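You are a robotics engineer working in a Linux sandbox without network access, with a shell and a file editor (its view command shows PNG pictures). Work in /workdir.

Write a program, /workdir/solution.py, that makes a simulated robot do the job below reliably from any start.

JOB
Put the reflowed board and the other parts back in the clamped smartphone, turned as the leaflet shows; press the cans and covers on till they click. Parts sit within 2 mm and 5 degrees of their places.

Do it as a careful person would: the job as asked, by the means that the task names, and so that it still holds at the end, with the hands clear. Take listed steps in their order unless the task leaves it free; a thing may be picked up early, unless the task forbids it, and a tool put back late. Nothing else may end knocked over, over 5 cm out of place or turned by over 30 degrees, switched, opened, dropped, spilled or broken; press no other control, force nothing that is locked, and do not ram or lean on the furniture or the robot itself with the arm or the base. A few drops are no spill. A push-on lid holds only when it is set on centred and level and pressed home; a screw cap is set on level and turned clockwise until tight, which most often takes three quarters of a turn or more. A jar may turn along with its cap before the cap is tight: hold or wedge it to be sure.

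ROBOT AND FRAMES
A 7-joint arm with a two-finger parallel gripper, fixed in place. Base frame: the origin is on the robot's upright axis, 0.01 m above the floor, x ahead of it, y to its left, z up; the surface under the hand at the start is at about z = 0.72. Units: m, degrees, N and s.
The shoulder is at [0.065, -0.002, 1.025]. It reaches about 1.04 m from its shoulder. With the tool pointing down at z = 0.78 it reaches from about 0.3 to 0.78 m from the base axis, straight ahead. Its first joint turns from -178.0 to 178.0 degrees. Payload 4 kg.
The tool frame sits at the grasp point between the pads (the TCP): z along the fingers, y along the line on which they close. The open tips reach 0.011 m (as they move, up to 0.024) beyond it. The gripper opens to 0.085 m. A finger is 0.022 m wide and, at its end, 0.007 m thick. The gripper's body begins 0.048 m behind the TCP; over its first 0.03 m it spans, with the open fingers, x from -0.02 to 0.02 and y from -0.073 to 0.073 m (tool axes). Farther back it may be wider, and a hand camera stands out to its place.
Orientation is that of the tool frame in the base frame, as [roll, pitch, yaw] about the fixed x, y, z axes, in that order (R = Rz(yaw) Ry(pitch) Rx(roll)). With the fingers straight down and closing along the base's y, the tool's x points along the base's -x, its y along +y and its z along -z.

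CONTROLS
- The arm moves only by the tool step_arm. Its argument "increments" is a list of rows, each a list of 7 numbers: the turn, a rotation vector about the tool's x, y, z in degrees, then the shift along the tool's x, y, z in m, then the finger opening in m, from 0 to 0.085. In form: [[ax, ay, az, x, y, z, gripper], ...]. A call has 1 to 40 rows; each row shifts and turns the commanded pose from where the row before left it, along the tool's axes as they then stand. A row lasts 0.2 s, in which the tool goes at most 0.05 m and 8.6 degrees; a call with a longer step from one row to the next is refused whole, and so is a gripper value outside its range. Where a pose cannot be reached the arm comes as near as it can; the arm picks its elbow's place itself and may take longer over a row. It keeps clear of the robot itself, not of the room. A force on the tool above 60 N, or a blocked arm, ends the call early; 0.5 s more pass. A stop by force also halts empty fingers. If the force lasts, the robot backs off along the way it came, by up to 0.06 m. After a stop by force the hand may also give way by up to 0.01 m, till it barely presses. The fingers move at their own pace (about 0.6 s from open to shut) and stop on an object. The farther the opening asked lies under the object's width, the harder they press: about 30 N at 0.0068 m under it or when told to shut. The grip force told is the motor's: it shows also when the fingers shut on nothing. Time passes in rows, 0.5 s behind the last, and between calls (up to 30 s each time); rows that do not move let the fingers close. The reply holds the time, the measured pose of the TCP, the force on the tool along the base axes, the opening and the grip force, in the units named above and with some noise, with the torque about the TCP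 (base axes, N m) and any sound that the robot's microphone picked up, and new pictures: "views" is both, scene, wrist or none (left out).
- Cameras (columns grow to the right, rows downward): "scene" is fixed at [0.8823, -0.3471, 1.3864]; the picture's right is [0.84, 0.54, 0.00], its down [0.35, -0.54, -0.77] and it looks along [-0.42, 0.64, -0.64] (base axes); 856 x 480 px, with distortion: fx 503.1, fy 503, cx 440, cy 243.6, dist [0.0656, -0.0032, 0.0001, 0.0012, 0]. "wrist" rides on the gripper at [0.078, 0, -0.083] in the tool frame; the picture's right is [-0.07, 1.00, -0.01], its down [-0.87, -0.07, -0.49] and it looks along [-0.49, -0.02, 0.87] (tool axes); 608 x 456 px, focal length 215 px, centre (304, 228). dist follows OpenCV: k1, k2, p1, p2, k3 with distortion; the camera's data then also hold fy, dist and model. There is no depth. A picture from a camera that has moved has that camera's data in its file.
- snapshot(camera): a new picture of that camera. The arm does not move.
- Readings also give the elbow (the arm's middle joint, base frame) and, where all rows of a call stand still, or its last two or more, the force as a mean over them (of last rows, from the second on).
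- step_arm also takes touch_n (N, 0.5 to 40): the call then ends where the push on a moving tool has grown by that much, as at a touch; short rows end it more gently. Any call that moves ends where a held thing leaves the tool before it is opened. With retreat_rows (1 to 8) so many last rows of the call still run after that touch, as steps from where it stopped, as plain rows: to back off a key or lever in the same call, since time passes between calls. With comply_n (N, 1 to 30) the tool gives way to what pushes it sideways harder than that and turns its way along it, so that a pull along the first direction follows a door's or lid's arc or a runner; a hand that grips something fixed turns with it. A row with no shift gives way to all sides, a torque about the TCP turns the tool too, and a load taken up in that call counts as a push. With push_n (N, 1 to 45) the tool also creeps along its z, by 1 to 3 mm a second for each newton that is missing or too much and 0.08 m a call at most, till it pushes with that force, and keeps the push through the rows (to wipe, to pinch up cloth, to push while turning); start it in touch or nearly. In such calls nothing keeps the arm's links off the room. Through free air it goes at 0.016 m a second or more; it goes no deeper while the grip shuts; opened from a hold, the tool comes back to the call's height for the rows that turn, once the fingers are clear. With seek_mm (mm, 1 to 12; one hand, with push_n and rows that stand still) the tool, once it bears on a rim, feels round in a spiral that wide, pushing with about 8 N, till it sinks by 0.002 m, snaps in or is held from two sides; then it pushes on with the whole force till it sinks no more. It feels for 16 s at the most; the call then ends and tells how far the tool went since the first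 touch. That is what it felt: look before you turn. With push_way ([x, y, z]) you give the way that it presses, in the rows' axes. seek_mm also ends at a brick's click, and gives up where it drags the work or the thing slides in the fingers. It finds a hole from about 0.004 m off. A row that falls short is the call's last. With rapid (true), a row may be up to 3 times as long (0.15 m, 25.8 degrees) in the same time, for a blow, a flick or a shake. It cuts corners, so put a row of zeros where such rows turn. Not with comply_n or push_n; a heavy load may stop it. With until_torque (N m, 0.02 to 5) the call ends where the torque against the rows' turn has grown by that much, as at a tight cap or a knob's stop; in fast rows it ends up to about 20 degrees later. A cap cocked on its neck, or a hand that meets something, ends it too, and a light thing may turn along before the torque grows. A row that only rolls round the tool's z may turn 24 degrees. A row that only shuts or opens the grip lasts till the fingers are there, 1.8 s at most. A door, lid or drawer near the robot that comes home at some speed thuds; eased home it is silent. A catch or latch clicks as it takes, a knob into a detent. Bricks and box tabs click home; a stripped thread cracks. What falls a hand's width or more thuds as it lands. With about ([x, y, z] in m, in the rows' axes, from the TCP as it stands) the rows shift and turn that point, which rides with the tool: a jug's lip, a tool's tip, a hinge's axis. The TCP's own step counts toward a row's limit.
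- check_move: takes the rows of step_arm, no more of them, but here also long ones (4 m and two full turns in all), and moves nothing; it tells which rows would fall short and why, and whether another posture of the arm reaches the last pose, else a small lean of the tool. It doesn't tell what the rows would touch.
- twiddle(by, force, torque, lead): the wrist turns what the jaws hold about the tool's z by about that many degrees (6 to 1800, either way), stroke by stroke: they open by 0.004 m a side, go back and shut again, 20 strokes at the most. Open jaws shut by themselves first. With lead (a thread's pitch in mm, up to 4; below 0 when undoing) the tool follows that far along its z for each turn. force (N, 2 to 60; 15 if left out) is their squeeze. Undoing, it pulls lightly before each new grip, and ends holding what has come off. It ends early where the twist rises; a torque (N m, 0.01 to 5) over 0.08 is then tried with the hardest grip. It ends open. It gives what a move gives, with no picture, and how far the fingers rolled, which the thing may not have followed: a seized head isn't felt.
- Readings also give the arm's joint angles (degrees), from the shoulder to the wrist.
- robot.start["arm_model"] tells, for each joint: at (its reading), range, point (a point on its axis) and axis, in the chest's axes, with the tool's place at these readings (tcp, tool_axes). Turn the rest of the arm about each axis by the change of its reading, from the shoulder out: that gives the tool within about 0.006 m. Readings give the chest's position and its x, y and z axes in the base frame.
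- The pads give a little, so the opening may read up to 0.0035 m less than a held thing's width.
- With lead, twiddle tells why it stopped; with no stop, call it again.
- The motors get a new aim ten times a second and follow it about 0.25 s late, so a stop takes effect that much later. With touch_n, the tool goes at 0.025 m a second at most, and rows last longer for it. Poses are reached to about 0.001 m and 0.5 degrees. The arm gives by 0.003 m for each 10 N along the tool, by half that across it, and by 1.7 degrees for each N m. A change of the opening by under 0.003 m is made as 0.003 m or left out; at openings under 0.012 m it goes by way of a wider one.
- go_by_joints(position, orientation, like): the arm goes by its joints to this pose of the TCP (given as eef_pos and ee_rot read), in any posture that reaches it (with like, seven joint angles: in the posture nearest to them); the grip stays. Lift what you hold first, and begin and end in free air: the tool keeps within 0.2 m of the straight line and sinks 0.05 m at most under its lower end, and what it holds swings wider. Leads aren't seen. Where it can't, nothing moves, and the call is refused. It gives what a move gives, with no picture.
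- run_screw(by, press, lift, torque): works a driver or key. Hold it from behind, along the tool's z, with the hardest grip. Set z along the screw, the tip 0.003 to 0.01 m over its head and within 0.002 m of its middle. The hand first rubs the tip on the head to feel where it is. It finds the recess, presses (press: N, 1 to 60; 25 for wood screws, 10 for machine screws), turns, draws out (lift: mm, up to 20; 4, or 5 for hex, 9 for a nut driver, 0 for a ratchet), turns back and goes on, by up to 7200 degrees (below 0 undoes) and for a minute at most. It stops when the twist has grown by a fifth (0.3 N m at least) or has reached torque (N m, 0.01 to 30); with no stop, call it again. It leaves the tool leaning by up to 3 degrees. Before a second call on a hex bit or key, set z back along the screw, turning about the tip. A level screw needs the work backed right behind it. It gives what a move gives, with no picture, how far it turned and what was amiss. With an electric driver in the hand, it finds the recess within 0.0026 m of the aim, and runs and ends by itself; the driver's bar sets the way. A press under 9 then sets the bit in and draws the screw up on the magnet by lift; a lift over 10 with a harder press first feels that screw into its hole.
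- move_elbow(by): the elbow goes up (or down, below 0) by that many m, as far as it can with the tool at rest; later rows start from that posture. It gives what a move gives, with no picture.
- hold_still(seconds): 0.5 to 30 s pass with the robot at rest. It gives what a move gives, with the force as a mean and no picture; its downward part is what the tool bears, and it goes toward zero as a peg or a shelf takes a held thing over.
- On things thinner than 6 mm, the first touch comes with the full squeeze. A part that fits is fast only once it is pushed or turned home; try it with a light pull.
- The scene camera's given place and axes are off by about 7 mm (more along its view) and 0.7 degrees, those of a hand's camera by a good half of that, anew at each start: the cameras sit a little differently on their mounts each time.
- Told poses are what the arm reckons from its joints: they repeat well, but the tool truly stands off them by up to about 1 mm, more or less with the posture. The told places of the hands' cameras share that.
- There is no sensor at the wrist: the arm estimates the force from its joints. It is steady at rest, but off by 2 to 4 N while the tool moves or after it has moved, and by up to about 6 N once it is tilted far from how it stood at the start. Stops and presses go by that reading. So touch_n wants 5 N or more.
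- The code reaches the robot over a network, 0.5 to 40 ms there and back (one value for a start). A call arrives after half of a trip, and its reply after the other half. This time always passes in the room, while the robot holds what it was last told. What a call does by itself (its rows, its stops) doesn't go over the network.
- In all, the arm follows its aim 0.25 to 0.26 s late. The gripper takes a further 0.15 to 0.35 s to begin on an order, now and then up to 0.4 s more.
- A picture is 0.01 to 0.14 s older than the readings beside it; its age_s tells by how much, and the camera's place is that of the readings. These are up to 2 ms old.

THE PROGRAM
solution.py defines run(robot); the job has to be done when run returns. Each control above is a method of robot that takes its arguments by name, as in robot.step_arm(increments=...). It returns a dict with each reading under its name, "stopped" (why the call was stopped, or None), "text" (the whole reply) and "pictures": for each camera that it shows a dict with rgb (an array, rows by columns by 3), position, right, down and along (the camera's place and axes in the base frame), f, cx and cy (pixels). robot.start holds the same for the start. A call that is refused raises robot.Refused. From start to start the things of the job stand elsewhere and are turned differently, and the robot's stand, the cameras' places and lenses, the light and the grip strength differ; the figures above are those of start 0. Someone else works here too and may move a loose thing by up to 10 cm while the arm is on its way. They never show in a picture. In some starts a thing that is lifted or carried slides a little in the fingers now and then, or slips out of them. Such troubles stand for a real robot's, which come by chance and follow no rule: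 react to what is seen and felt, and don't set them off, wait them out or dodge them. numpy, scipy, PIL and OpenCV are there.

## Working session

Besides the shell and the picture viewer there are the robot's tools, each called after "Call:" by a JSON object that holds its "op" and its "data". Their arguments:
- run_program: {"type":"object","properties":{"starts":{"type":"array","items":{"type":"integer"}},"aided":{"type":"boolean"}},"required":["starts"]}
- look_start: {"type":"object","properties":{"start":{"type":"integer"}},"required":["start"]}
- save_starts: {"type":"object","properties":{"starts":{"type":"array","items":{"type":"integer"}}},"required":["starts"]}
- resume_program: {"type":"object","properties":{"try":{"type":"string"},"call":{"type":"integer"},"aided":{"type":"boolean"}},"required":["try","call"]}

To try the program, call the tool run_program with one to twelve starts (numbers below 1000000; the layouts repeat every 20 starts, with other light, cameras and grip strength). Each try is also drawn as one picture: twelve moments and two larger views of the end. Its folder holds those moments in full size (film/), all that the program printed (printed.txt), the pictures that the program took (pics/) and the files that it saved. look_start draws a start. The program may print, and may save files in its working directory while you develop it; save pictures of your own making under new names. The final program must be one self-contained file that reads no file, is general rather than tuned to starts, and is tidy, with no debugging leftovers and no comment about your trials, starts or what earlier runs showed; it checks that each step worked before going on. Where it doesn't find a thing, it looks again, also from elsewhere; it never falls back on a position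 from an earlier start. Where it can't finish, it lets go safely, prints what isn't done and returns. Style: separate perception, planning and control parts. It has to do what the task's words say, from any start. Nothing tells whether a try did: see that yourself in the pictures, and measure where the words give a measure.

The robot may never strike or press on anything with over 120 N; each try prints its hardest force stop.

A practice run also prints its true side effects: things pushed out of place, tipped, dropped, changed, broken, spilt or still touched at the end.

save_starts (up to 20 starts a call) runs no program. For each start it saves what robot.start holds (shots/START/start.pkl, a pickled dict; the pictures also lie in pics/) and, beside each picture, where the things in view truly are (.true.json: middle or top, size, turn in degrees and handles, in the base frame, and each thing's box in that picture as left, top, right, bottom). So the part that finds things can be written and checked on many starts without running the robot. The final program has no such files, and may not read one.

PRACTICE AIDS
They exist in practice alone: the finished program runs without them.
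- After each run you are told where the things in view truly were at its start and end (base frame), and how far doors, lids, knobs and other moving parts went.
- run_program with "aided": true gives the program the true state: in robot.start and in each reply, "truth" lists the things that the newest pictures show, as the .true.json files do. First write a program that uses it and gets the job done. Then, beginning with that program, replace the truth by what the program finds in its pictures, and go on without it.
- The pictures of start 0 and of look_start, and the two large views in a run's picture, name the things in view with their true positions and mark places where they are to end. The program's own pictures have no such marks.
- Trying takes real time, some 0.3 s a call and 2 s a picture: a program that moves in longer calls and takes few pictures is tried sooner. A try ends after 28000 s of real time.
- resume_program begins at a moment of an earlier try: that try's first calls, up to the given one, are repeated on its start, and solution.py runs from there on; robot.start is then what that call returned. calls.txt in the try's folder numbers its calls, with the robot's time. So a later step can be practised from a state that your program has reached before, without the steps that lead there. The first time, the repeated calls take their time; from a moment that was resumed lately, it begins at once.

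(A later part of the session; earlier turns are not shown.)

```bash
cd /workdir && cat src/60_grasp.py
```

```text
# =============================================================================================
# Planning: how to hold a part
# =============================================================================================

BEVEL = 2.5          # the pads begin this far above the fingertips
LEAST_DEPTH = 2.8    # of the fingertips under the top of what they are to hold
UNDERCUT = {"pocket": 1.0, "can": 6.0, "cover": 4.0, "tray": 6.0, "back": -0.5}    # of the fingertips under a part's foot
REST_HEIGHT = {"pocket": 2.4, "can": 1.5, "cover": 1.3, "tray": 0.0, "back": 1.0}  # where it is let go at the lowest
SLANT_HEIGHT = 60.0  # over the phone, where the hand changes its slant
SLANTS = 0, 25, 40, 55, 68
SLIDE = 25.0         # how far a hemmed-in part is moved at a time
APPROACH, RELEASE = 12.0, 3.0                                                      # how far the fingers open round it


@dataclass
class Grasp:
    body: Body          # the part, in that one of its like turns to which the hold refers
    hold: np.ndarray    # the tool's pose in the part's frame
    width: float
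    depth: float
    cost: float
    room: float = APPROACH
    goal: np.ndarray = None   # about where the tool is to let go

    @property
    def opening(self):
        """The gap with which the fingers go down round the part."""
        return max(min(self.width + self.room, 70), self.width + APPROACH / 2)

    @property
    def tool(self):
        return self.body.pose @ self.hold

    def cleared(self, obstacles, floor, margin):
        """The grasp, raised until the hand is above the obstacles and the floor."""
        points = hand_hull(self.tool, self.width, self.opening - self.width, margin)
        loss = max(0.0, overlap(points, obstacles) + margin / 3, floor - points[:, 2].min())
        return replace(self, hold=inv(self.body.pose) @ shift(z=loss) @ self.tool, depth=self.depth - loss,
                       cost=self.cost + 3 * loss + (APPROACH - self.room) / 4)


def fingertips(tool, gap, travel=0.0, margin=0.6):
    """Points on the undersides of the bevelled fingertips, swept as they open by the travel."""
    knots = np.array([0, 2.4, 5, 7]) + (-margin, -margin, margin + travel / 2, margin + travel / 2)
    x, y, side = map(np.ravel, np.meshgrid(np.linspace(-1, 1, 17) * (FINGER_WIDTH / 2 + margin),
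                                           np.linspace(knots[0], knots[-1], 14), (-1, 1)))
    return apply(tool, np.column_stack([x, side * (gap / 2 + y), tip_length(gap) - np.interp(y, knots, (BEVEL, 0, 0, 2))]))


def hand_hull(tool, gap, travel=0.0, margin=0.6):
    """Points on the fingertips, and on as much of the fingers and the gripper's body as comes low enough to matter."""
    back, share, side, face = map(np.ravel, np.meshgrid(np.arange(2.5, 130, 2.5), np.linspace(0, 1, 7), (-1, 1), (-1, 0, 1)))
    inner = np.where(back < 70, gap / 2, 0)
    outer = np.interp(back, (2, 9, 33, 70), (*np.add((7, 13, 18), (gap + travel) / 2), 73))
    flanks = np.column_stack([face * np.interp(back, (31, 32, 99, 100), (FINGER_WIDTH / 2, 20, 20, 40)),
                              side * (inner + share * (outer - inner)), tip_length(gap) - back])
    points = np.vstack([fingertips(tool, gap, travel, margin), apply(tool, flanks)])
    return points[points[:, 2] < points[:, 2].min() + 6 - BENCH]


def overlap(points, bodies):
    """How far the points have to rise to lie above the bodies."""
    rise = -np.inf
    for body in bodies:
        near = points[np.all((points > body.points.min(0))[:, :2] & (points < body.points.max(0))[:, :2], axis=1)]
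        near = near[near[:, 2] < max(body.points[:, 2].max(), points[:, 2].min()) + 3]
        if len(near):
            rise = max(rise, float(np.max(from_above([body], near)[0] - near[:, 2])))
    return rise


def release_height(part, tool, width, phone):
    """How far above this pose of the tool the fingers can let go without touching the phone."""
    return max(overlap(fingertips(tool, width, RELEASE), [phone]) + 0.5, REST_HEIGHT[part.kind])


def holds(part, body, leans):
    """The ways to take a part by two opposite sides, with the hand leaning about the line of the grip."""
    size = body.scale * np.array(part.size)
    for quarter, lean in itertools.product(range(4), leans):
        length, width, top = size[quarter % 2], size[1 - quarter % 2], size[2]
        offsets, depth = np.array([0, -0.5, 0.5, -1, 1]) * (52 if part.kind == "back" else 7), top + UNDERCUT[part.kind]
        if part.kind == "pocket" and part.thin:   # the pads reach under a bare board, and must miss its stand
            offsets, depth = np.array([-1, 1] * bool(width > length)) * (FINGER_WIDTH / 2 + 1.5 + 0.1 * length), top + 3.8
        if part.kind == "tray":
            width, top = body.scale * CAP_WIDTH, body.scale * CAP_TOP
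            offsets = [] if quarter % 2 else [(body.scale * CAP_X + 6.5) * (1 - quarter)]
        for offset in offsets if width < 78 else []:
            middle = np.clip(offset, *np.multiply((-1, 1), max(0, length - FINGER_WIDTH) / 2))
            corner = np.sign(lean) * FINGER_WIDTH / 2 * (part.kind == "back")
            hold = (hand_down(Z * (top - depth), 90 * quarter) @ shift(x=middle) @ turn(y=lean)
                    @ shift(x=offset - middle + corner, z=-tip_length(width)))
            yield Grasp(body, hold, width, depth, 0.8 * abs(offset / offsets[-1]) + 0.15 * abs(lean) + 0.02 * width)


def grasps(part, body, on_stand, phone, obstacles, kinematics):
    """The holds from above that leave room for the hand both where the part lies and at its seat."""
    far = min(kinematics.slack(raised(phone, hand_down(b.foot, 0))) - margin for b, margin in ((body, 30), (phone, 70))) < 0
    floor, rooms = (-np.inf, [APPROACH]) if on_stand else (body.points[:, 2].min(), [APPROACH, APPROACH / 2])
    most = far * (21 if part.kind == "back" else 15)
    for hold in holds(part, body, range(-most, most + 1, 3)) if tilt_of(body.pose) < 40 else []:
        there = part.seat_in(phone) @ hold.hold
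        drop = release_height(part, there, hold.width, phone)
        for T, room in itertools.product(part.like_poses(body.pose), rooms):
            grasp = replace(hold, body=body.moved(T), room=room, goal=there).cleared(obstacles, floor, 0.6)
            twists = np.array([kinematics.twist(grasp.tool), kinematics.twist(there)]) / 300
            if grasp.depth > LEAST_DEPTH + 0.6 * part.thin and not intrusion(phone, grasp.tool).any():
                yield replace(grasp, cost=grasp.cost + drop + twists @ twists + np.ptp(twists) ** 2)


def slanting(point, heading, slant, gap):
    """The tool's pose with the fingers slanting down toward the heading and their lower corners at the point."""
    return hand_down(point, heading) @ turn(y=slant) @ shift(x=FINGER_WIDTH / 2, z=-tip_length(gap))


def lying_blocks(part, body):
    """For each block by which a part can be pinched: the pose of its lowest face, and its size along those axes."""
    R = max(Rotation.create_group("O").as_matrix(), key=lambda R: body.pose[2, :3] @ R[:, 2])
    size = body.scale * abs(np.array(part.size) @ R)
    base = body.pose @ pose(Z * body.scale * part.size[2] / 2, R) @ shift(z=-size[2] / 2)
    under = np.clip(base[2, 3] - body.points[:, 2].min() - 0.3, 0, 2)   # the pads may reach under a block that is raised
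    yield base @ shift(z=-under), size + under * Z
    for foot, size in part.knobs if body.upright else ():
        yield body.pose @ pose(body.scale * np.array(foot)), body.scale * np.array(size)


def upset(part, body):
    """How much work is left if a part is let go in this pose. A thin one must not stay on its edge, where it hardly shows."""
    if part.thin:
        return np.interp(tilt_of(body.pose), (0, 70, 78, 80, 180), (0, 7, 12, 40, 18))
    return np.interp(tilt_of(body.pose), (0, 45, 70, 102, 120, 180), (0, 4, 9, 10, 20, 18))


def rolled(part, grasp, slant):
    """The slant at which the fingers can let a pinched part go nearest to upright, and not from too high."""
    def badness(other):
        T = slanting(np.zeros(3), 0, other, grasp.width)
        body = grasp.body.moved(T @ inv(grasp.hold))
        fall = body.points[:, 2].min() - fingertips(T, grasp.width, margin=0)[:, 2].min()
        return upset(part, body) + 0.01 * abs(other - slant) + (0.2 if part.thin else 3) * max(0.0, fall - 2)

    return min(range(-42, SLANTS[-1] + 1), key=badness)


def laid_down(part, grasp, slant, stand, phone, kinematics):
    """The ways to set a pinched part on a stand, so that it lies, or topples, onto the middle."""
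    other = rolled(part, grasp, slant)
    T = slanting(np.zeros(3), 0, other, grasp.width)
    body = grasp.body.moved(T @ inv(grasp.hold))
    topple = X * np.sign(slant - other) * 0.35 * np.ptp(body.points[:, 2]) * (not body.upright)
    T = pose(np.append(-(topple + body.foot)[:2], stand.points[:, 2].max() - body.points[:, 2].min())) @ T
    for skew in range(0, 360, 15):
        goal = pose(stand.foot * (1, 1, 0), rot(Z * (yaw_of(stand.pose) - yaw_of(body.pose) + skew))) @ T
        if kinematics.slack(raised(phone, goal, height=SLANT_HEIGHT)) > 5 and not intrusion(phone, goal).any():
            swivel = kinematics.twist(goal) - kinematics.twist(grasp.tool)
            yield replace(grasp, goal=goal, cost=grasp.cost + upset(part, body) + (swivel / 150) ** 2 + kinematics.strain(goal))


def pinches(part, body, stand, phone, obstacles, kinematics):
    """The ways to bring a fallen part to a stand. The corners of slanting pads reach lower than upright ones."""
    for (base, size), quarter, slant, at_end, room in itertools.product(
            lying_blocks(part, body), range(4), SLANTS, (False, True), (APPROACH, APPROACH / 2)):
        length, width = size[quarter % 2], size[1 - quarter % 2]
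        ahead = BEVEL * np.sin(np.radians(slant)) - at_end * (length / 2 - 2.5)
        T = base @ turn(z=90 * quarter) @ slanting(X * ahead, 0, slant, width)
        grasp = Grasp(body, inv(body.pose) @ T, width, size[2], at_end + slant / 50 + kinematics.strain(T), room)
        grasp = grasp.cleared(obstacles, body.points[:, 2].min(), 0.0)
        bite = grasp.depth - BEVEL * np.cos(np.radians(slant))
        grasp.cost -= 3 * min(bite, 1.0)
        if bite > 0.1 + 0.4 * (slant < 30) and 2.5 < width < 72 and not intrusion(phone, T).any():
            if kinematics.reaches(T, raised(phone, T, height=SLANT_HEIGHT)):
                for way in laid_down(part, grasp, slant, stand, phone, kinematics):
                    skew = wrap(yaw_of(way.goal @ inv(way.hold)) - yaw_of(stand.pose), 180)
                    yield replace(way, cost=way.cost + abs(skew) / 6 * (part.thin and body.upright))


def choose(choices, phone, kinematics, failed, height=TRAVEL_HEIGHT, suits=bool):
    """The best of the suitable grasps that the arm reaches, if possible unlike those that have failed."""
    def cost(grasp):
        alike = [T for T in failed if abs(T[:3, 1] @ grasp.tool[:3, 1]) > 0.8]
        return grasp.cost + sum(6 / (1 + (norm(T[:3, 3] - grasp.tool[:3, 3]) / 25) ** 2) for T in alike)

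    for grasp in sorted(choices, key=cost):
        ends = grasp.goal, grasp.tool
        if suits(grasp) and kinematics.reaches(*(raised(phone, T, height=height) for T in ends), *ends):
            return grasp
    return None


def slides(part, body, phone, obstacles, kinematics):
    """The ways to give a hemmed-in part more room: their cost, the part's goal, and the pose of the shut fingers.

    On a mat the fingers have to push it from behind; without that pose, they drag it by its top.
    """
    low, high = body.points[:, 2].min(), body.points[:, 2].max()
    walls = [other for other in obstacles if other.points[:, 2].max() > low + 1]
    inward = kinematics.outward(body.foot) + 180
    outline = np.insert(body.points[:, :2], 2, low, 1)
    for angle in range(-180, 180, 20):
        way = rot(Z * (inward + angle)) @ X
        goal, place = pose(SLIDE * way) @ body.pose, apply(inv(phone.pose), body.foot + 2 * SLIDE * way)[:2]
        cost = abs(angle) / 90 + norm(place - np.clip(place, *BENCH_TOP))
        cost += sum(np.clip(overlap(outline + step * way, walls), 0, 2) * (1 + 2 * (step <= SLIDE)) for step in range(5, 50, 5))
        cost += 8 * (overlap((body.foot + 1.3 * SLIDE * way)[None], obstacles) < -3)   # it would fall off an edge
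        yield cost + (12 if abs(low - part.height_on(MAT, phone)) < 1.5 else 3), goal, None
        for quarter, aside in itertools.product(range(0, 4, 1 + part.thin), (0, -1, 1)):
            behind, across = ((FINGER_WIDTH / 2, 4), (7, FINGER_WIDTH / 2 - 2))[quarter % 2]
            point = body.foot + way * (((outline - body.foot) @ way).min() - behind - 2) + aside * across * np.cross(Z, way)
            T = hand_down(np.append(point[:2], low + tip_length(0)), inward + angle + 90 * quarter)
            loss = max(overlap(hand_hull(pose(step * way) @ T, 0), walls) for step in np.linspace(0, SLIDE, 4))
            if loss < high - low - 1.5 and not intrusion(phone, T).any() and kinematics.reaches(T, raised(phone, T)):
                yield cost + abs(aside) + (kinematics.twist(T) / 200) ** 2, goal, shift(z=max(loss, 0)) @ T


def nudges(part, body, phone, obstacles, kinematics):
    """The same for the back cover. It is pushed along its length, or by its nearer end toward the robot if it lies far off."""
    far = kinematics.slack(raised(phone, hand_down(body.foot, 0))) < 30
    outward = rot(Z * kinematics.outward(body.foot)) @ X
    yield 12, pose(-SLIDE * outward) @ body.pose, None
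    for (quarter, aside), flip in itertools.product([(1, 0), (3, 0)] + int(far) * [(0, -0.35), (0, 0.35), (2, -0.35), (2, 0.35)], (0, 180)):
        frame, size = body.pose @ turn(z=90 * quarter), body.scale * np.array(part.size)
        way = unit(frame[:3, 0] * (1, 1, 0))
        point = apply(frame, (-(size[quarter % 2] + FINGER_WIDTH) / 2 - 5, aside * size[1], 1))
        T = within_reach(hand_down(point, bearing(way) + flip), phone, kinematics)
        T = shift(z=max(0, *(overlap(hand_hull(pose(step * way) @ T, 0), obstacles) for step in (0, SLIDE)))) @ T
        place = apply(inv(phone.pose), body.foot + 2 * SLIDE * way)[:2]
        cost = 2 * way @ outward + aside * frame[:3, 1] @ outward * 6 + norm(place - np.clip(place, *BENCH_TOP))
        if fingertips(T, 0)[:, 2].min() < point[2] + 4 and not intrusion(phone, T).any() and kinematics.reaches(T, raised(phone, T)):
            yield cost + kinematics.strain(T), pose(SLIDE * way) @ body.pose, T


def within_reach(T, phone, kinematics):
    """The tool's pose with its shut fingertips at this pose, leaned outward as far as the arm needs to come from above."""
    lift = raised(phone, T) @ inv(T)
    return inv(lift) @ kinematics.leaned(lift @ T, 8) @ shift(z=-tip_length(0))


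def pressing_pose(body, phone, obstacles, kinematics, heading):
    """The tool's pose with its shut fingers on a body, clear of the obstacles and turned little from a heading."""
    choices, middle = [], np.append(body.foot[:2], body.points[:, 2].max())
    for quarter, x, y in itertools.product(range(4), (0, -7, 7), (0, -3.5, 3.5)):
        T = within_reach(hand_down(middle, yaw_of(phone.pose) + 90 * quarter) @ shift(x, y), phone, kinematics)
        sink = overlap(fingertips(T, 0, margin=0), [body])
        if np.isfinite(sink) and not intrusion(phone, T).any():
            T = shift(z=sink) @ T
            crowding = max(overlap(hand_hull(T, 0), obstacles), -1.0)
            choices.append((crowding + 0.05 * np.hypot(x, y) + abs(wrap(bearing(T[:3, 0]) - heading)) / 1500, len(choices), T))
    for *_, T in sorted(choices):
        if kinematics.reaches(raised(phone, T)):
            return T
    raise Hopeless("the arm does not reach it")
```

```bash
cd /workdir && cat src/00_head.py src/10_shapes.py src/15_parts.py
```

```text
"""Reassemble the clamped smartphone.

Lengths are millimetres and angles degrees; poses are 4 x 4 matrices in the base frame.
The file has four parts: shapes, perception, control and planning.
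"""
import collections  #DBG
import contextlib
import functools
import itertools
from dataclasses import dataclass, replace

import cv2
import numpy as np
from scipy.optimize import least_squares
from scipy.spatial.transform import Rotation


# =============================================================================================
# Geometry helpers
# =============================================================================================

X, Y, Z = np.eye(3)


def rot(vector):
    return cv2.Rodrigues(np.radians(np.asarray(vector, float)))[0]


def rotvec(matrix):
    return np.degrees(Rotation.from_matrix(matrix[:3, :3]).as_rotvec())


def pose(position=(0, 0, 0), rotation=np.eye(3)):
    T = np.eye(4)
    T[:3, :3], T[:3, 3] = rotation, position
    return T


def shift(x=0.0, y=0.0, z=0.0):
    return pose((x, y, z))


def turn(x=0.0, y=0.0, z=0.0):
    return pose(rotation=rot((x, y, z)))


def inv(T):
    return pose(-T[:3, :3].T @ T[:3, 3], T[:3, :3].T)


def apply(T, points):
    return np.asarray(points, float) @ T[:3, :3].T + T[:3, 3]


def unit(vectors):
    return vectors / (np.linalg.norm(vectors, axis=-1, keepdims=True) + 1e-12)


def norm(vector):
    return float(np.linalg.norm(vector))


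def wrap(angle, period=360.0):
    return (angle + period / 2) % period - period / 2


def bearing(vector):
    return float(np.degrees(np.arctan2(vector[1], vector[0])))


def yaw_of(T):
    return bearing((T[0, 0] + T[1, 1], T[1, 0] - T[0, 1]))


def tilt_of(T):
    return float(np.degrees(np.arccos(np.clip(T[2, 2], -1, 1))))


def levelled(T):
    """The nearest pose that has one of its axes exactly upright."""
    axis = np.argmax(abs(T[2, :3]))
    lean = np.cross(np.sign(T[2, axis]) * T[:3, axis], Z)
    return pose(T[:3, 3], rot(unit(lean) * np.degrees(np.arcsin(norm(lean)))) @ T[:3, :3])


def between(A, B, share):
    """The pose that share of the way from A to B."""
    return pose(A[:3, 3] + share * (B[:3, 3] - A[:3, 3]), A[:3, :3] @ rot(share * rotvec(inv(A) @ B)))


def hand_down(position, heading):
    """Tool pose with the fingers down and its x axis, the camera's side, toward the heading."""
    return pose(position, rot(Z * heading) @ np.diag([1.0, -1.0, -1.0]))


# =============================================================================================
# Shapes: solids made of upright prisms
# =============================================================================================

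PAINTS = {
    "unknown": (0, 0, 0), "hidden": (0, 0, 0), "black": (50, 50, 52), "silver": (170, 170, 170),
    "white": (185, 185, 185), "lens": (45, 45, 85), "blue": (60, 82, 128), "green": (58, 86, 72),
    "yellow": (170, 138, 70), "copper": (135, 88, 62), "orange": (165, 100, 40), "red": (165, 45, 25),
    "navy": (42, 66, 120), "teal": (25, 95, 100),
}
PAINT = {name: index for index, name in enumerate(PAINTS)}
UNKNOWN, HIDDEN, BLACK = PAINT["unknown"], PAINT["hidden"], PAINT["black"]
COLOURS = np.array(list(PAINTS.values()), float)
METALS = ("silver", "yellow", "copper")


class Prism:
    """A convex outline between two heights. A hollow prism is cut out of those before it."""

    def __init__(self, outline, heights, paint, side=None, hollow=False):
        self.outline, (self.low, self.high), self.hollow = np.array(outline, float), heights, hollow
        self.paint = PAINT[paint]
        self.side = PAINT[side or ("unknown" if paint in METALS else paint)]  # metal sides mirror the room
        along = unit(np.roll(self.outline, -1, 0) - self.outline)
        walls = np.column_stack([along[:, 1], -along[:, 0], np.zeros(len(along))])
        self.normals = np.vstack([Z, -Z, walls])
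        self.offsets = np.r_[self.high, -self.low, (walls[:, :2] * self.outline).sum(1)]

    def moved(self, T):
        """The prism shifted and turned about the upright."""
        names = list(PAINTS)
        return Prism(self.outline @ T[:2, :2].T + T[:2, 3], T[2, 3] + np.array([self.low, self.high]),
                     names[self.paint], names[self.side], self.hollow)

    def cut(self, origin, rays, up):
        """Where rays enter and leave, and whether that is by a face that looks up and by one that looks down."""
        slope, facing = self.normals @ rays.T + 1e-12, self.normals @ up
        reach = (self.offsets - self.normals @ origin)[:, None] / slope
        enter, leave = np.where(slope < 0, reach, -1e9).max(0), np.where(slope > 0, reach, 1e9).min(0)
        return enter, leave, (enter == reach[facing > 0.7]).any(0), (leave == reach[facing < -0.7]).any(0)

    def rim(self, spacing):
        """Points along the upper and the lower outline and up the corners of a tall box, and their tangents."""
        sides = np.roll(self.outline, -1, 0) - self.outline
        ends = np.cumsum(np.linalg.norm(sides, axis=1))
        count = max(8, int(ends[-1] / spacing))
        way = (np.arange(count) + 0.5) * ends[-1] / count
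        which = np.searchsorted(ends, way)
        along = unit(sides)[which]
        flat = self.outline[which] + sides[which] - (ends[which] - way)[:, None] * along
        lines = [(np.insert(flat, 2, height, 1), np.insert(along, 2, 0, 1))
                 for height in (self.high, self.low)[:1 + (self.high - self.low >= 0.25)]]
        if len(self.outline) == 4 and self.high - self.low > 3:
            lines += [(np.insert(self.outline, 2, height, 1), np.tile(Z, (4, 1)))
                      for height in np.linspace(self.low + 0.8, self.high - 0.8, 4)]
        return tuple(map(np.vstack, zip(*lines)))


def box(centre, size, heights, paint, radius=0.0, **options):
    outline = []
    for quarter, sign in enumerate([(1, 1), (-1, 1), (-1, -1), (1, -1)]):
        pivot = np.add(centre, np.multiply(sign, np.divide(size, 2) - radius))
        angles = np.radians(90 * quarter + np.linspace(0, 90, 5 if radius else 1))
        outline.extend(pivot + radius * np.column_stack([np.cos(angles), np.sin(angles)]))
    return Prism(outline, heights, paint, **options)


def disc(centre, diameter, heights, paint, **options):
    angles = np.radians(np.arange(0, 360, 18))
    return Prism(centre + diameter / 2 * np.column_stack([np.cos(angles), np.sin(angles)]), heights, paint, **options)


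@dataclass
class Body:
    """Prisms at a pose and a scale."""
    prisms: list
    pose: np.ndarray
    scale: float = 1.0

    def moved(self, T):
        return Body(self.prisms, T, self.scale)

    def to_base(self, points):
        return apply(self.pose, self.scale * np.asarray(points, float))

    def points(self):
        """The corners of all its prisms."""
        return self.to_base(np.vstack([np.insert(prism.outline, 2, height, 1)
                                       for prism in self.prisms for height in (prism.low, prism.high)]))

    @property
    def foot(self):
        """The place under its middle on which it rests."""
        low, high = self.points.min(0), self.points.max(0)
        return self.pose[:3, 3] if self.upright else np.append((low + high)[:2] / 2, low[2])

    @property
    def upright(self):
        return tilt_of(self.pose) < 45

    def cast(self, origin, rays):
        """Distance to the body and its paint along unit rays."""
        origin, rays = apply(inv(self.pose), origin) / self.scale, rays @ self.pose[:3, :3]
        depth, paint = np.full(len(rays), np.inf), np.full(len(rays), UNKNOWN)
        side = paint.copy()
        for prism in self.prisms:
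            enter, leave, by_top, by_floor = prism.cut(origin, rays, self.pose[2, :3])
            if prism.hollow:
                hit = (enter < depth + 1e-3) & (depth < leave)
                depth[hit], paint[hit] = leave[hit], np.where(by_floor, prism.paint, side)[hit]
            else:
                hit = (enter > 0) & (enter < leave) & (enter < depth + 1e-3)
                depth[hit], paint[hit], side[hit] = enter[hit], np.where(by_top, prism.paint, prism.side)[hit], prism.side
        return depth * self.scale, paint


def cast(bodies, origin, rays):
    """Distance, paint and number of the first body that each ray meets."""
    depth, paint = map(np.array, zip(*[body.cast(origin, rays) for body in bodies]))
    first, each = depth.argmin(0), np.arange(len(rays))
    return depth[first, each], paint[first, each], np.where(np.isfinite(depth.min(0)), first, -1)


# =============================================================================================
# Shapes: the phone, its parts and the fingers, at nominal size
#
# The phone's frame has y toward the camera end and z = 0 on top of the chassis. A part's frame
# lies in the middle of its foot, turned as the leaflet shows it in the phone.
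# =============================================================================================

POCKET_DEPTH = 1.9
PLAY = 0.5
STAND, MAT, BENCH = -16.0, -23.5, -29.0       # heights of the stands on the mats, the mats and the bench
BENCH_TOP = (-480, -212), (480, 160)           # where loose things may lie
CAP_X, CAP_WIDTH, CAP_TOP = 13.9, 17.5, 2.1   # the card tray's outer cap
FINGER_WIDTH = 22.0


@dataclass(eq=False)
class Part:
    name: str
    kind: str          # "pocket", "can", "cover", "tray" or "back": how it is fitted
    seat: tuple        # its place in the phone's frame
    size: tuple        # length, width and height of the block that the fingers take
    symmetry: int      # how many turns of it are alike
    prisms: list
    hollow: float = 0.0  # how far it sinks over a narrow stand
    knobs: tuple = ()    # foot and size of other blocks by which it can be lifted

    def pattern(self):
        return Pattern(self.prisms, self.symmetry)

    def patterns(self):
        """How it looks on each face on which it may land after a fall."""
        length, width, height = map(float, self.size)
        rolls = [(180, self.symmetry)] * (max(length, width) < 50) + [(90, 1)] * (height > 0.25 * min(length, width))
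        lying = [(Body(self.prisms, turn(*angle * (X if length >= width else Y))), alike) for angle, alike in rolls]
        return [self.pattern] + [Pattern(self.prisms, alike, pose(-body.foot) @ body.pose) for body, alike in lying]

    def seat_in(self, phone):
        return phone.pose @ pose(phone.scale * np.array(self.seat))

    def height_on(self, level, phone):
        """The height of its foot when it lies on that level."""
        return phone.pose[2, 3] + phone.scale * (level - self.hollow * (level == STAND))

    @property
    def thin(self):
        """Whether it is too low for upright fingers to take it off a flat surface."""
        return self.size[2] <= 3

    @property
    def blur(self):
        """By how many degrees a picture may mistake its turn or tilt."""
        return 60 / self.pattern.radius

    def off_seat(self, body, phone):
        """The body's pose relative to the part's seat."""
        return min(self.like_poses(inv(self.seat_in(phone)) @ body.pose), key=lambda T: abs(yaw_of(T)))

    def like_poses(self, T):
        return [T @ turn(z=360 * i / self.symmetry) for i in range(self.symmetry)]


def label(centre, size, height, paint):
    return box(centre, size, (height, height + 0.02), paint)


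def spot(centre, diameter, height, paint):
    return disc(centre, diameter, (height, height + 0.02), paint)


def block(name, place, size, paint, symmetry, *details):
    return Part(name, "pocket", (*place, -POCKET_DEPTH), size, symmetry,
                [box((0, 0), size[:2], (0, size[2]), paint), *details])


def camera(name, place, width, height, paint):
    return block(name, place, (width, width, height), paint, 4,
                 disc((0, 0), 0.76 * width, (height, height + 0.75), "black"),
                 spot((0, 0), 0.4 * width, height + 0.75, "lens"))


def fence(centre, size):
    return [box(centre, size, (2.2, 3.3), "silver"),
            box(centre, np.subtract(size, 2), (2.2, 3.3), "green", side="unknown", hollow=True)]


def can(name, place, fence_size):
    size = (*np.add(fence_size, 1.7), 1.8)
    holes = [spot(np.multiply(fence_size, corner) / 4, 0.8, 1.8, "black") for corner in itertools.product((-1, 1), (-1, 1))]
    return Part(name, "can", (*place, 0.4), size, 2, [box((0, 0), size[:2], (0, 1.8), "silver"), *holes], 1.3)


def cover(name, place, size, patch, paint):
    lips = [box((0, side * (size[1] - 1) / 2), (size[0], 1), (0, 2.2), "black") for side in (-1, 1)]
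    return Part(name, "cover", (*place, 0.0), (*size, 3.0), 2,
                [box((0, 0), size, (2.2, 3), "black"), *lips, label((0, 0), patch, 3, paint)], 2.2)


def back_cover():
    prisms = [box((0, 0), (66, 140), (0, 6.5), "blue", radius=7), box((-22.5, 46.1), (15.7, 41), (6.5, 7.9), "black", radius=4)]
    for y, diameter in ((59, 11.2), (44.5, 9.1), (31.5, 7.4)):
        prisms += [spot((-22.5, y), diameter, 7.9, "white"), spot((-22.5, y), 0.64 * diameter, 7.92, "lens")]
    return Part("back cover", "back", (0, 0, -1.5), (66, 140, 6.5), 1, prisms)


PARTS = [  # by the leaflet's steps; within a step, in the order that leaves the fingers most room
    Part("reflowed main board", "pocket", (8.5, 38.5, -POCKET_DEPTH), (42, 35, 2.2), 1,
         [box((0, 0), (42, 35), (1, 2.2), "green"), *fence((6.5, 1), (22, 24)), *fence((-13, 7), (11, 14)),
          box((-13, -11), (11.3, 4.1), (2.2, 2.9), "white", side="unknown")]),
    can("small shield can", (-4.5, 45.5), (11, 14)),
    can("large shield can", (15, 39.5), (22, 24)),
    camera("wide camera", (-22.5, 44.5), 10.5, 4.7, "yellow"),
    camera("macro camera", (-22.5, 31.5), 8.5, 4.3, "copper"),
    camera("main camera", (-22.5, 59), 13, 5.3, "silver"),
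    camera("selfie camera", (0, 62.8), 7, 3.3, "black"),
    block("earpiece", (17, 62.8), (13, 6.5, 3.7), "silver", 2, label((0, 0), (9, 3), 3.7, "black")),
    Part("port board", "pocket", (-10, -57.5, -POCKET_DEPTH), (21, 16, 1.2), 1,
         [box((0, 0), (21, 16), (0, 1.2), "green", side="blue"), label((0, 0), (21, 16), 1.2, "blue"),
          box((0, -4.3), (8.7, 7), (1.2, 3.7), "silver")], knobs=(((0, -4.3, 1.2), (8.7, 7, 2.5)),)),
    block("audio jack", (-26, -58.5), (7, 14, 4.1), "black", 1, box((0, -5), (7.1, 4.1), (0.2, 4.2), "white")),
    Part("coin motor", "pocket", (7.2, -57.5, -POCKET_DEPTH), (9, 9, 3.6), 24,
         [disc((0, 0), 9, (0, 3.6), "silver"), spot((0, 0), 6.4, 3.6, "navy")]),
    block("loudspeaker", (21.8, -57.5), (15.5, 16, 4.3), "black", 1, label((0, -3), (12.3, 8.2), 4.3, "silver")),
    block("phone battery", (0, -13.8), (56, 64, 4.5), "black", 1, label((0, 28.1), (56, 7.8), 4.5, "orange")),
    cover("lower cover", (-4.4, -57.5), (34, 19.5), (22.2, 5.2), "silver"),
    cover("board cover", (8.5, 38.5), (45, 38), (30, 22), "orange"),
    Part("card tray", "tray", (20.2, 36.1, -4.1), (26, 15, 1.3), 1,
         [box((0, 0), (26, 15), (0, 1.3), "silver"), box((CAP_X, 0), (1.8, CAP_WIDTH), (-0.5, CAP_TOP), "blue"),
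          label((-0.5, 0), (7, 6), 1.3, "yellow")], knobs=(((CAP_X, 0, -0.5), (1.8, CAP_WIDTH, CAP_TOP + 0.5)),)),
    back_cover(),
]


def chassis():
    floor = 0.25 - POCKET_DEPTH
    prisms = [box((0, 0), (66, 140), (-7, -1.5), "unknown", radius=7), box((0, 0), (63, 137), (-3, 0), "black", radius=5)]
    for part in PARTS:
        if part.kind == "pocket":
            prisms.append(box(part.seat[:2], np.add(part.size[:2], PLAY), (floor, 0), "white", hollow=True))
    return [*prisms, label((-10, -13.8), (12, 64), floor, "orange")]


def clamps():
    return [prism for end in (-1, 1)
            for prism in (box((0, end * 79), (39, 17), (-20, -2), "red"), spot((0, end * 80.5), 8, -2, "white"))]


def fixture():
    """The base plate, its two bolted tabs and the clamps."""
    return [box((0, 0), (100, 190), (BENCH, -21), "unknown"),
            *(box((side * 61, 0), (22, 24), (BENCH, -22), "unknown") for side in (-1, 1)), *clamps()]


def tip_length(gap):
    """How far the fingertips reach beyond the tool point."""
    return float(np.interp(gap, (0, 6, 18, 27, 36, 45, 54, 60, 66, 72, 78, 85),
                           (23.8, 24.3, 24.0, 23.6, 22.9, 21.6, 20.0, 18.7, 17.3, 15.5, 13.6, 10.8)))


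def fingers(tool, gap):
    """A generous hull of the fingers, for telling what they hide."""
    tip, prisms = tip_length(gap), []
    for side in (-1, 1):
        prisms.append(box((0, side * (gap / 2 + 3.6)), (23.5, 8), (tip - 38, tip + 0.5), "hidden"))
        prisms.append(box((0, side * (gap / 2 + 7)), (20, 13), (tip - 38, tip - 3), "hidden"))
        prisms.append(box((0, side * (gap / 2 + 24)), (36, 50), (-60, tip - 33), "hidden"))
    return Body([*prisms, box((0, 0), (60, 150), (-80, -40), "hidden")], tool)
```

```bash
cd /workdir && cat src/22_search.py src/28_identify.py
```

```text
# =============================================================================================
# Perception: searching a picture for a thing
# =============================================================================================

def from_above(bodies, points):
    """Height and paint of what lies uppermost at each point."""
    origin = np.append(points[:, :2].mean(0), 1e6)
    rays = unit(points - origin)
    depth, paint, _ = cast(bodies, origin, rays)
    return origin[2] + depth * rays[:, 2], paint


def scattered(points, count):
    """Numbers of that many points which lie far apart."""
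    chosen, distance = [], np.linalg.norm(points - points.mean(0), axis=1) + 1e3
    for _ in range(min(count, len(points))):
        chosen.append(distance.argmax())
        distance = np.minimum(distance, np.linalg.norm(points - points[chosen[-1]], axis=1))
    return chosen


class Pattern:
    """How a thing looks from above: some points in each of its paints, and some on its edges."""

    def __init__(self, prisms, symmetry, lie=np.eye(4)):
        self.lie, body = lie, [Body(prisms, lie)]
        self.radius = np.linalg.norm(body[0].points[:, :2], axis=1).max()
        self.step = float(np.clip(self.radius / 18, 0.6, 2.0))
        turns = int(np.ceil(2 * np.pi * self.radius / (2.5 * self.step) / symmetry))
        self.yaws = np.arange(turns) * 360 / symmetry / turns

        side = np.arange(-self.radius, self.radius, self.step / 3)
        grid = np.dstack(np.meshgrid(side, side, 0)).reshape(-1, 3)
        heights, paints = from_above(body, grid)
        self.level = np.median(heights[paints != UNKNOWN])
        self.patches = {}
        for paint in set(paints) - {UNKNOWN}:
            depth = cv2.distanceTransform((paints == paint).reshape(len(side), -1).astype(np.uint8), cv2.DIST_L2, 3).ravel()
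            if depth.max() > 3.5 and paint != PAINT["lens"]:
                inner = grid[depth > min(0.45 * depth.max(), 6)]
                self.patches[paint] = inner[scattered(inner, 16)]

        points, tangents = map(np.vstack, zip(*[prism.rim(self.step) for prism in prisms]))
        points, normals = apply(lie, points) * (1, 1, 0), np.cross(tangents @ lie[:3, :3].T, Z)
        paints = [from_above(body, points + way * normals)[1] for way in (-1.4 * self.step, -0.05, 0.05, 1.4 * self.step)]
        clean = np.flatnonzero((paints[0] == paints[1]) & (paints[1] != paints[2]) & (paints[2] == paints[3]))
        clean = clean[scattered(points[clean], 40)]
        self.points, self.facings = points[clean], np.degrees(np.arctan2(normals[clean, 1], normals[clean, 0]))
        self.ring = np.insert(disc((0, 0), 2 * self.radius + 8, (0, 0), "unknown").outline, 2, 0, 1)


class Chart:
    """A view redrawn from straight above, true to scale at one height."""

    def __init__(self, view, centre, radius, step):
        self.side = step * np.arange(-int(radius / step), int(radius / step) + 1)
        pixels = view.project(centre + np.dstack(np.meshgrid(self.side, self.side, 0))).astype(np.float32)
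        self.seen = cv2.erode(cv2.remap(view.clear, pixels / 4, None, cv2.INTER_NEAREST), np.ones((3, 3)))
        blur = max(0.1, 0.4 * step * view.focal[0] / max(view.eye[2] - centre[2], 50))
        image = cv2.remap(cv2.GaussianBlur(view.image, (0, 0), blur), pixels, None, cv2.INTER_LINEAR)
        sharpened = 1.7 * image - 0.7 * cv2.GaussianBlur(image, (0, 0), 2.5)  # colours bleed into small things
        self.tones = tones(np.stack([image, sharpened]))
        gx, gy = (cv2.Sobel(np.sqrt(np.maximum(image, 0) + 10), -1, *order, scale=1 / 8) for order in ((1, 0), (0, 1)))
        straight, slanted = (gx * gx - gy * gy).sum(2), (2 * gx * gy).sum(2)
        self.edges = []
        for angle in np.arange(8) * np.pi / 4:
            strength = np.sqrt(np.maximum(straight * float(np.cos(angle)) + slanted * float(np.sin(angle))
                                          - 0.5 * np.hypot(straight, slanted), 0))
            self.edges.append(cv2.dilate(self.seen * strength / (strength + 0.4), np.ones((3, 3))))


@dataclass
class Sighting:
    score: float
    pose: np.ndarray
    view: View


def sight(view, pattern, centre, radius, scales, count=3, taken=()):
    """The likeliest poses of a thing whose foot is near the centre, and at its height.

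    Places that lie in line with one of the taken bodies are left out.
    """
    top = np.add(centre, Z * pattern.level * np.mean(scales))
    border = int((pattern.radius + 4) * max(scales) / pattern.step) + 2
    chart = Chart(view, top, radius + (border + 1) * pattern.step, pattern.step)
    paints = {paint: chart.seen * likeness(chart.tones, COLOURS[paint]).max(0) for paint in pattern.patches}
    side = chart.side[border:-border]

    def mean_at(maps, points):
        total = np.zeros((len(side),) * 2, np.float32)
        for values, (column, row, _) in zip(maps, border + np.rint(points / pattern.step).astype(int)):
            total += values[row:row + len(side), column:column + len(side)]
        return total / len(points)

    best, yaws = np.zeros((2, len(side), len(side)), np.float32)
    for yaw, scale in itertools.product(pattern.yaws, scales):
        R = scale * rot(-Z * yaw)
        score = mean_at([chart.edges[i] for i in np.rint((pattern.facings + yaw) / 22.5).astype(int) % 8], pattern.points @ R)
        colour = np.prod([mean_at(itertools.repeat(paints[paint]), points @ R) for paint, points in pattern.patches.items()], 0)
        score *= colour ** (1 / len(paints))
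        if list(paints) == [BLACK]:  # unlike a shadow, a black thing ends on all sides
            score *= (1 - mean_at(itertools.repeat(paints[BLACK]), pattern.ring)) ** 3
        yaws[score > best] = yaw
        best = np.maximum(best, score)

    sightings, smooth = [], cv2.GaussianBlur(best, (0, 0), 0.8)
    for body in taken:
        rays = body.points - view.eye
        points = (view.eye + rays * (top[2] - view.eye[2]) / rays[:, 2:] - centre)[:, :2]
        hull = cv2.convexHull(np.rint((points - side[0]) / pattern.step).astype(np.int32))
        cv2.fillConvexPoly(smooth, hull, 0)
        cv2.polylines(smooth, [hull], True, 0, int(4 / pattern.step))
    for _ in range(count):
        column, row = cv2.minMaxLoc(smooth)[3]
        T = pose(np.add(centre, (side[column], side[row], 0)), rot(Z * yaws[row, column]))
        sightings.append(Sighting(float(best[row, column] * (smooth[row, column] > 0)), T @ pattern.lie, view))
        cv2.circle(smooth, (column, row), border // 2, 0, -1)
    return sightings


# =============================================================================================
# Perception: telling the parts apart
# =============================================================================================

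def resemblance(view, body, others=()):
    """How well the colours in a view suit the body's paints, from 0 to 1, and how much better than the others or a mat."""
    outline = view.project(body.points)
    step = (np.ptp(outline, axis=0).max() + 6) / 60
    pixels = outline.min(0) - 3 + step * np.dstack(np.meshgrid(range(60), range(60)))
    seen = view.sample(pixels)

    def compare(bodies):
        _, paints, owner = (a.reshape(60, 60) for a in cast(bodies, view.eye, view.rays(pixels.reshape(-1, 2))))
        expected = np.where(paints[..., None] <= HIDDEN, seen, COLOURS[paints])
        return paints * view.shows(pixels), owner, likeness(tones(seen), cv2.GaussianBlur(expected, (0, 0), 1.3 / step))

    paints, owner, match = compare([body, *others, *view.blockers])
    behind, _, match_behind = compare([*others, *view.blockers])
    mat = COLOURS[PAINT["teal"]] * seen.mean(2, keepdims=True) / COLOURS[PAINT["teal"]].mean()
    rival = np.maximum(match_behind * (behind > HIDDEN), likeness(tones(seen), mat) ** 2 * (paints != BLACK))
    rows = [(0.01, 0.0, 0.0)]
    for paint in set(paints[owner == 0]) - {UNKNOWN, PAINT["lens"]}:
        inner = cv2.erode(((paints == paint) & (owner == 0)).astype(np.uint8), np.ones((3, 3))) > 0
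        if inner.any():
            rows.append((inner.sum() ** 0.5, match[inner].mean(), rival[inner].mean()))
    weights, scores, rivals = np.array(rows).T
    return np.exp(np.average(np.log(scores + 0.01), weights=weights)), np.average(scores - rivals, weights=weights)


def shows_mark(view, body):
    """Whether a view shows the body's last detail, such as a lens or a vent hole, against what lies round it."""
    mark = body.prisms[-1]
    middle = np.append(mark.outline.mean(0), mark.high)
    spokes = np.insert((mark.outline + np.roll(mark.outline, 1, 0)) / 2, 2, mark.high, 1) - middle
    pixels = view.project(body.to_base([middle + 0.3 * spokes, middle + spokes + unit(spokes)]))
    paints = body.cast(view.eye, view.rays(pixels[1]))[1]
    around = (paints != UNKNOWN) & (paints != mark.paint)
    if not around.any():
        return False
    inside, outside = view.sample(pixels)
    expected = norm(COLOURS[mark.paint] - COLOURS[paints[around]].mean(0)) * min(1, np.ptp(spokes) / 4)
    return norm(inside.mean(0) - outside[around].mean(0)) > 0.42 * expected


def corners(part, body, margin=0.0):
    """The corners of the part's foot."""
    return body.to_base(np.insert(box((0, 0), np.add(part.size[:2], 2 * margin), (0, 0), "unknown").outline, 2, 0, 1))


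def right_way_round(view, tray):
    """The tray turned so that its cap, a thin blue line in a picture, is at the bluer end."""
    cap = np.dstack(np.meshgrid((CAP_X, CAP_X + 0.5), np.linspace(-8, 8, 12), CAP_TOP - 0.5))
    return max((tray, tray.moved(tray.pose @ turn(z=180))),
               key=lambda body: view.sample(view.project(body.to_base(cap))).mean((0, 1)) @ (0.5, -1.5, 1))


def judge(part, body, score, views, others):
    """Fit a part to the views, and rate how well its edges and colours suit them."""
    spread = np.array((0.8, 0.8, 0.7, 1, 1, 1 + 45 / part.pattern.radius)) * ((1, 1, 2, 4, 4, 1) if views[1:] else 1)
    fit = align(views, body, (2, 2, 3, 3, 3, 2) if part.kind == "back" else spread, others)
    if part.kind == "tray" and fit.body.upright:
        fit.body = right_way_round(views[0], fit.body)
    colour, novelty = resemblance(views[0], fit.body, others)
    if fit.support > 0.45 and colour > 0.25 and novelty > 0.15:
        fit.quality = fit.support * fit.count / (fit.count + 10) * (colour * score) ** 0.3
    if views[1:] and fit.body.upright:
        fit.quality *= 1.2 if not part.patterns[1:] or all(shows_mark(view, fit.body) for view in views) else 0.7
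    fit.info = np.array((score, fit.support, fit.count, colour, novelty, fit.quality))  #DBG
    return fit


def best_fit(part, sightings, scale, more_views=(), others=(), credible=bool):
    """The best fit to any of the sightings, or None if none is plausible."""
    fits = []
    for sighting in sorted((s for s in sightings if s.score > 0.1), key=lambda s: -s.score)[:10 + 14 * len(more_views)]:
        views = [sighting.view, *more_views]
        fits.append(judge(part, Body(part.prisms, sighting.pose, scale), sighting.score, views, others))
        flipped = Body(part.prisms, fits[-1].body.pose @ shift(z=scale * part.size[2]) @ turn(x=180), scale)
        if flipped.upright and shows_mark(sighting.view, flipped):   # some parts look much the same from below
            fits[-1].quality *= 0.8
            fits.append(judge(part, flipped, sighting.score, views, others))
    TRIED.extend((fit.quality, fit) for fit in fits)  #DBG
    for fit in sorted(fits, key=lambda fit: -fit.quality):
        if fit.quality < 0.25 or credible(fit):
            break
        fit.quality *= 0.6
    return max((fit for fit in fits if fit.quality > 0.25), key=lambda fit: fit.quality, default=None)


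def scan(view, part, patterns, phone, levels, taken):
    """Sightings of a part under the camera, on any of the levels and clear of the taken bodies."""
    sightings = []
    for pattern, level in itertools.product(patterns, levels):
        centre = np.append(apply(view.pose, 70 * Z)[:2], part.height_on(level, phone))
        hidden = [replace(phone, prisms=[prism]) for prism in phone.prisms[:level < 0]]
        sightings += sight(view, pattern, centre, 0.7 * (view.eye[2] - centre[2]), [phone.scale], 4, [*taken, *hidden])
    places = [apply(inv(phone.pose), sighting.pose[:3, 3])[:2] for sighting in sightings]
    return [sighting for sighting, place in zip(sightings, places) if np.all(place == np.clip(place, *BENCH_TOP))]


def find_mats(views, phone, step=2.0):
    """The bodies of the teal mats."""
    grid = np.dstack(np.meshgrid(*(np.arange(*ends, step) for ends in zip(*BENCH_TOP)), MAT))
    votes = np.zeros(grid.shape[:2])
    for view in views:
        pixels = view.project(phone.to_base(grid)).astype(np.float32)
        colours, steepness = view.sample(pixels), unit(view.eye - phone.to_base(grid))[..., 2]
        teal = colours[..., 0] + 5 < 0.62 * colours[..., 1:].min(2)
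        votes += (teal - 0.6) * cv2.remap(view.clear, pixels / 4, None, cv2.INTER_NEAREST) * steepness ** 4
    patches = cv2.findContours(cv2.medianBlur((votes > 0).astype(np.uint8), 5), cv2.RETR_EXTERNAL, cv2.CHAIN_APPROX_SIMPLE)[0]
    rectangles = [cv2.minAreaRect(patch) for patch in patches if cv2.contourArea(patch) * step ** 2 > 5000]
    return [Body([box((0, 0), step * np.add(size, 0.5), (BENCH, MAT), "unknown")],
                 phone.pose @ shift(*phone.scale * (BENCH_TOP[0] + step * np.array(middle))) @ turn(z=angle), phone.scale)
            for middle, size, angle in rectangles]


def identify(views, phone):
    """The bodies of the parts that the views show on their stands.

    Larger parts come first, so that their details are not taken for smaller ones.
    """
    found, taken = {}, [replace(phone, prisms=fixture())]
    for part in sorted(PARTS, key=lambda part: -part.size[0] * part.size[1]):
        level = (MAT + BENCH) / 2 if part.kind == "back" else STAND
        fit = best_fit(part, [s for view in views for s in scan(view, part, [part.pattern], phone, [level], taken)], phone.scale)
        if fit:
            found[part] = fit.body
            fit.body.info = fit.info  #DBG
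            taken.append(fit.body)
    return found
```

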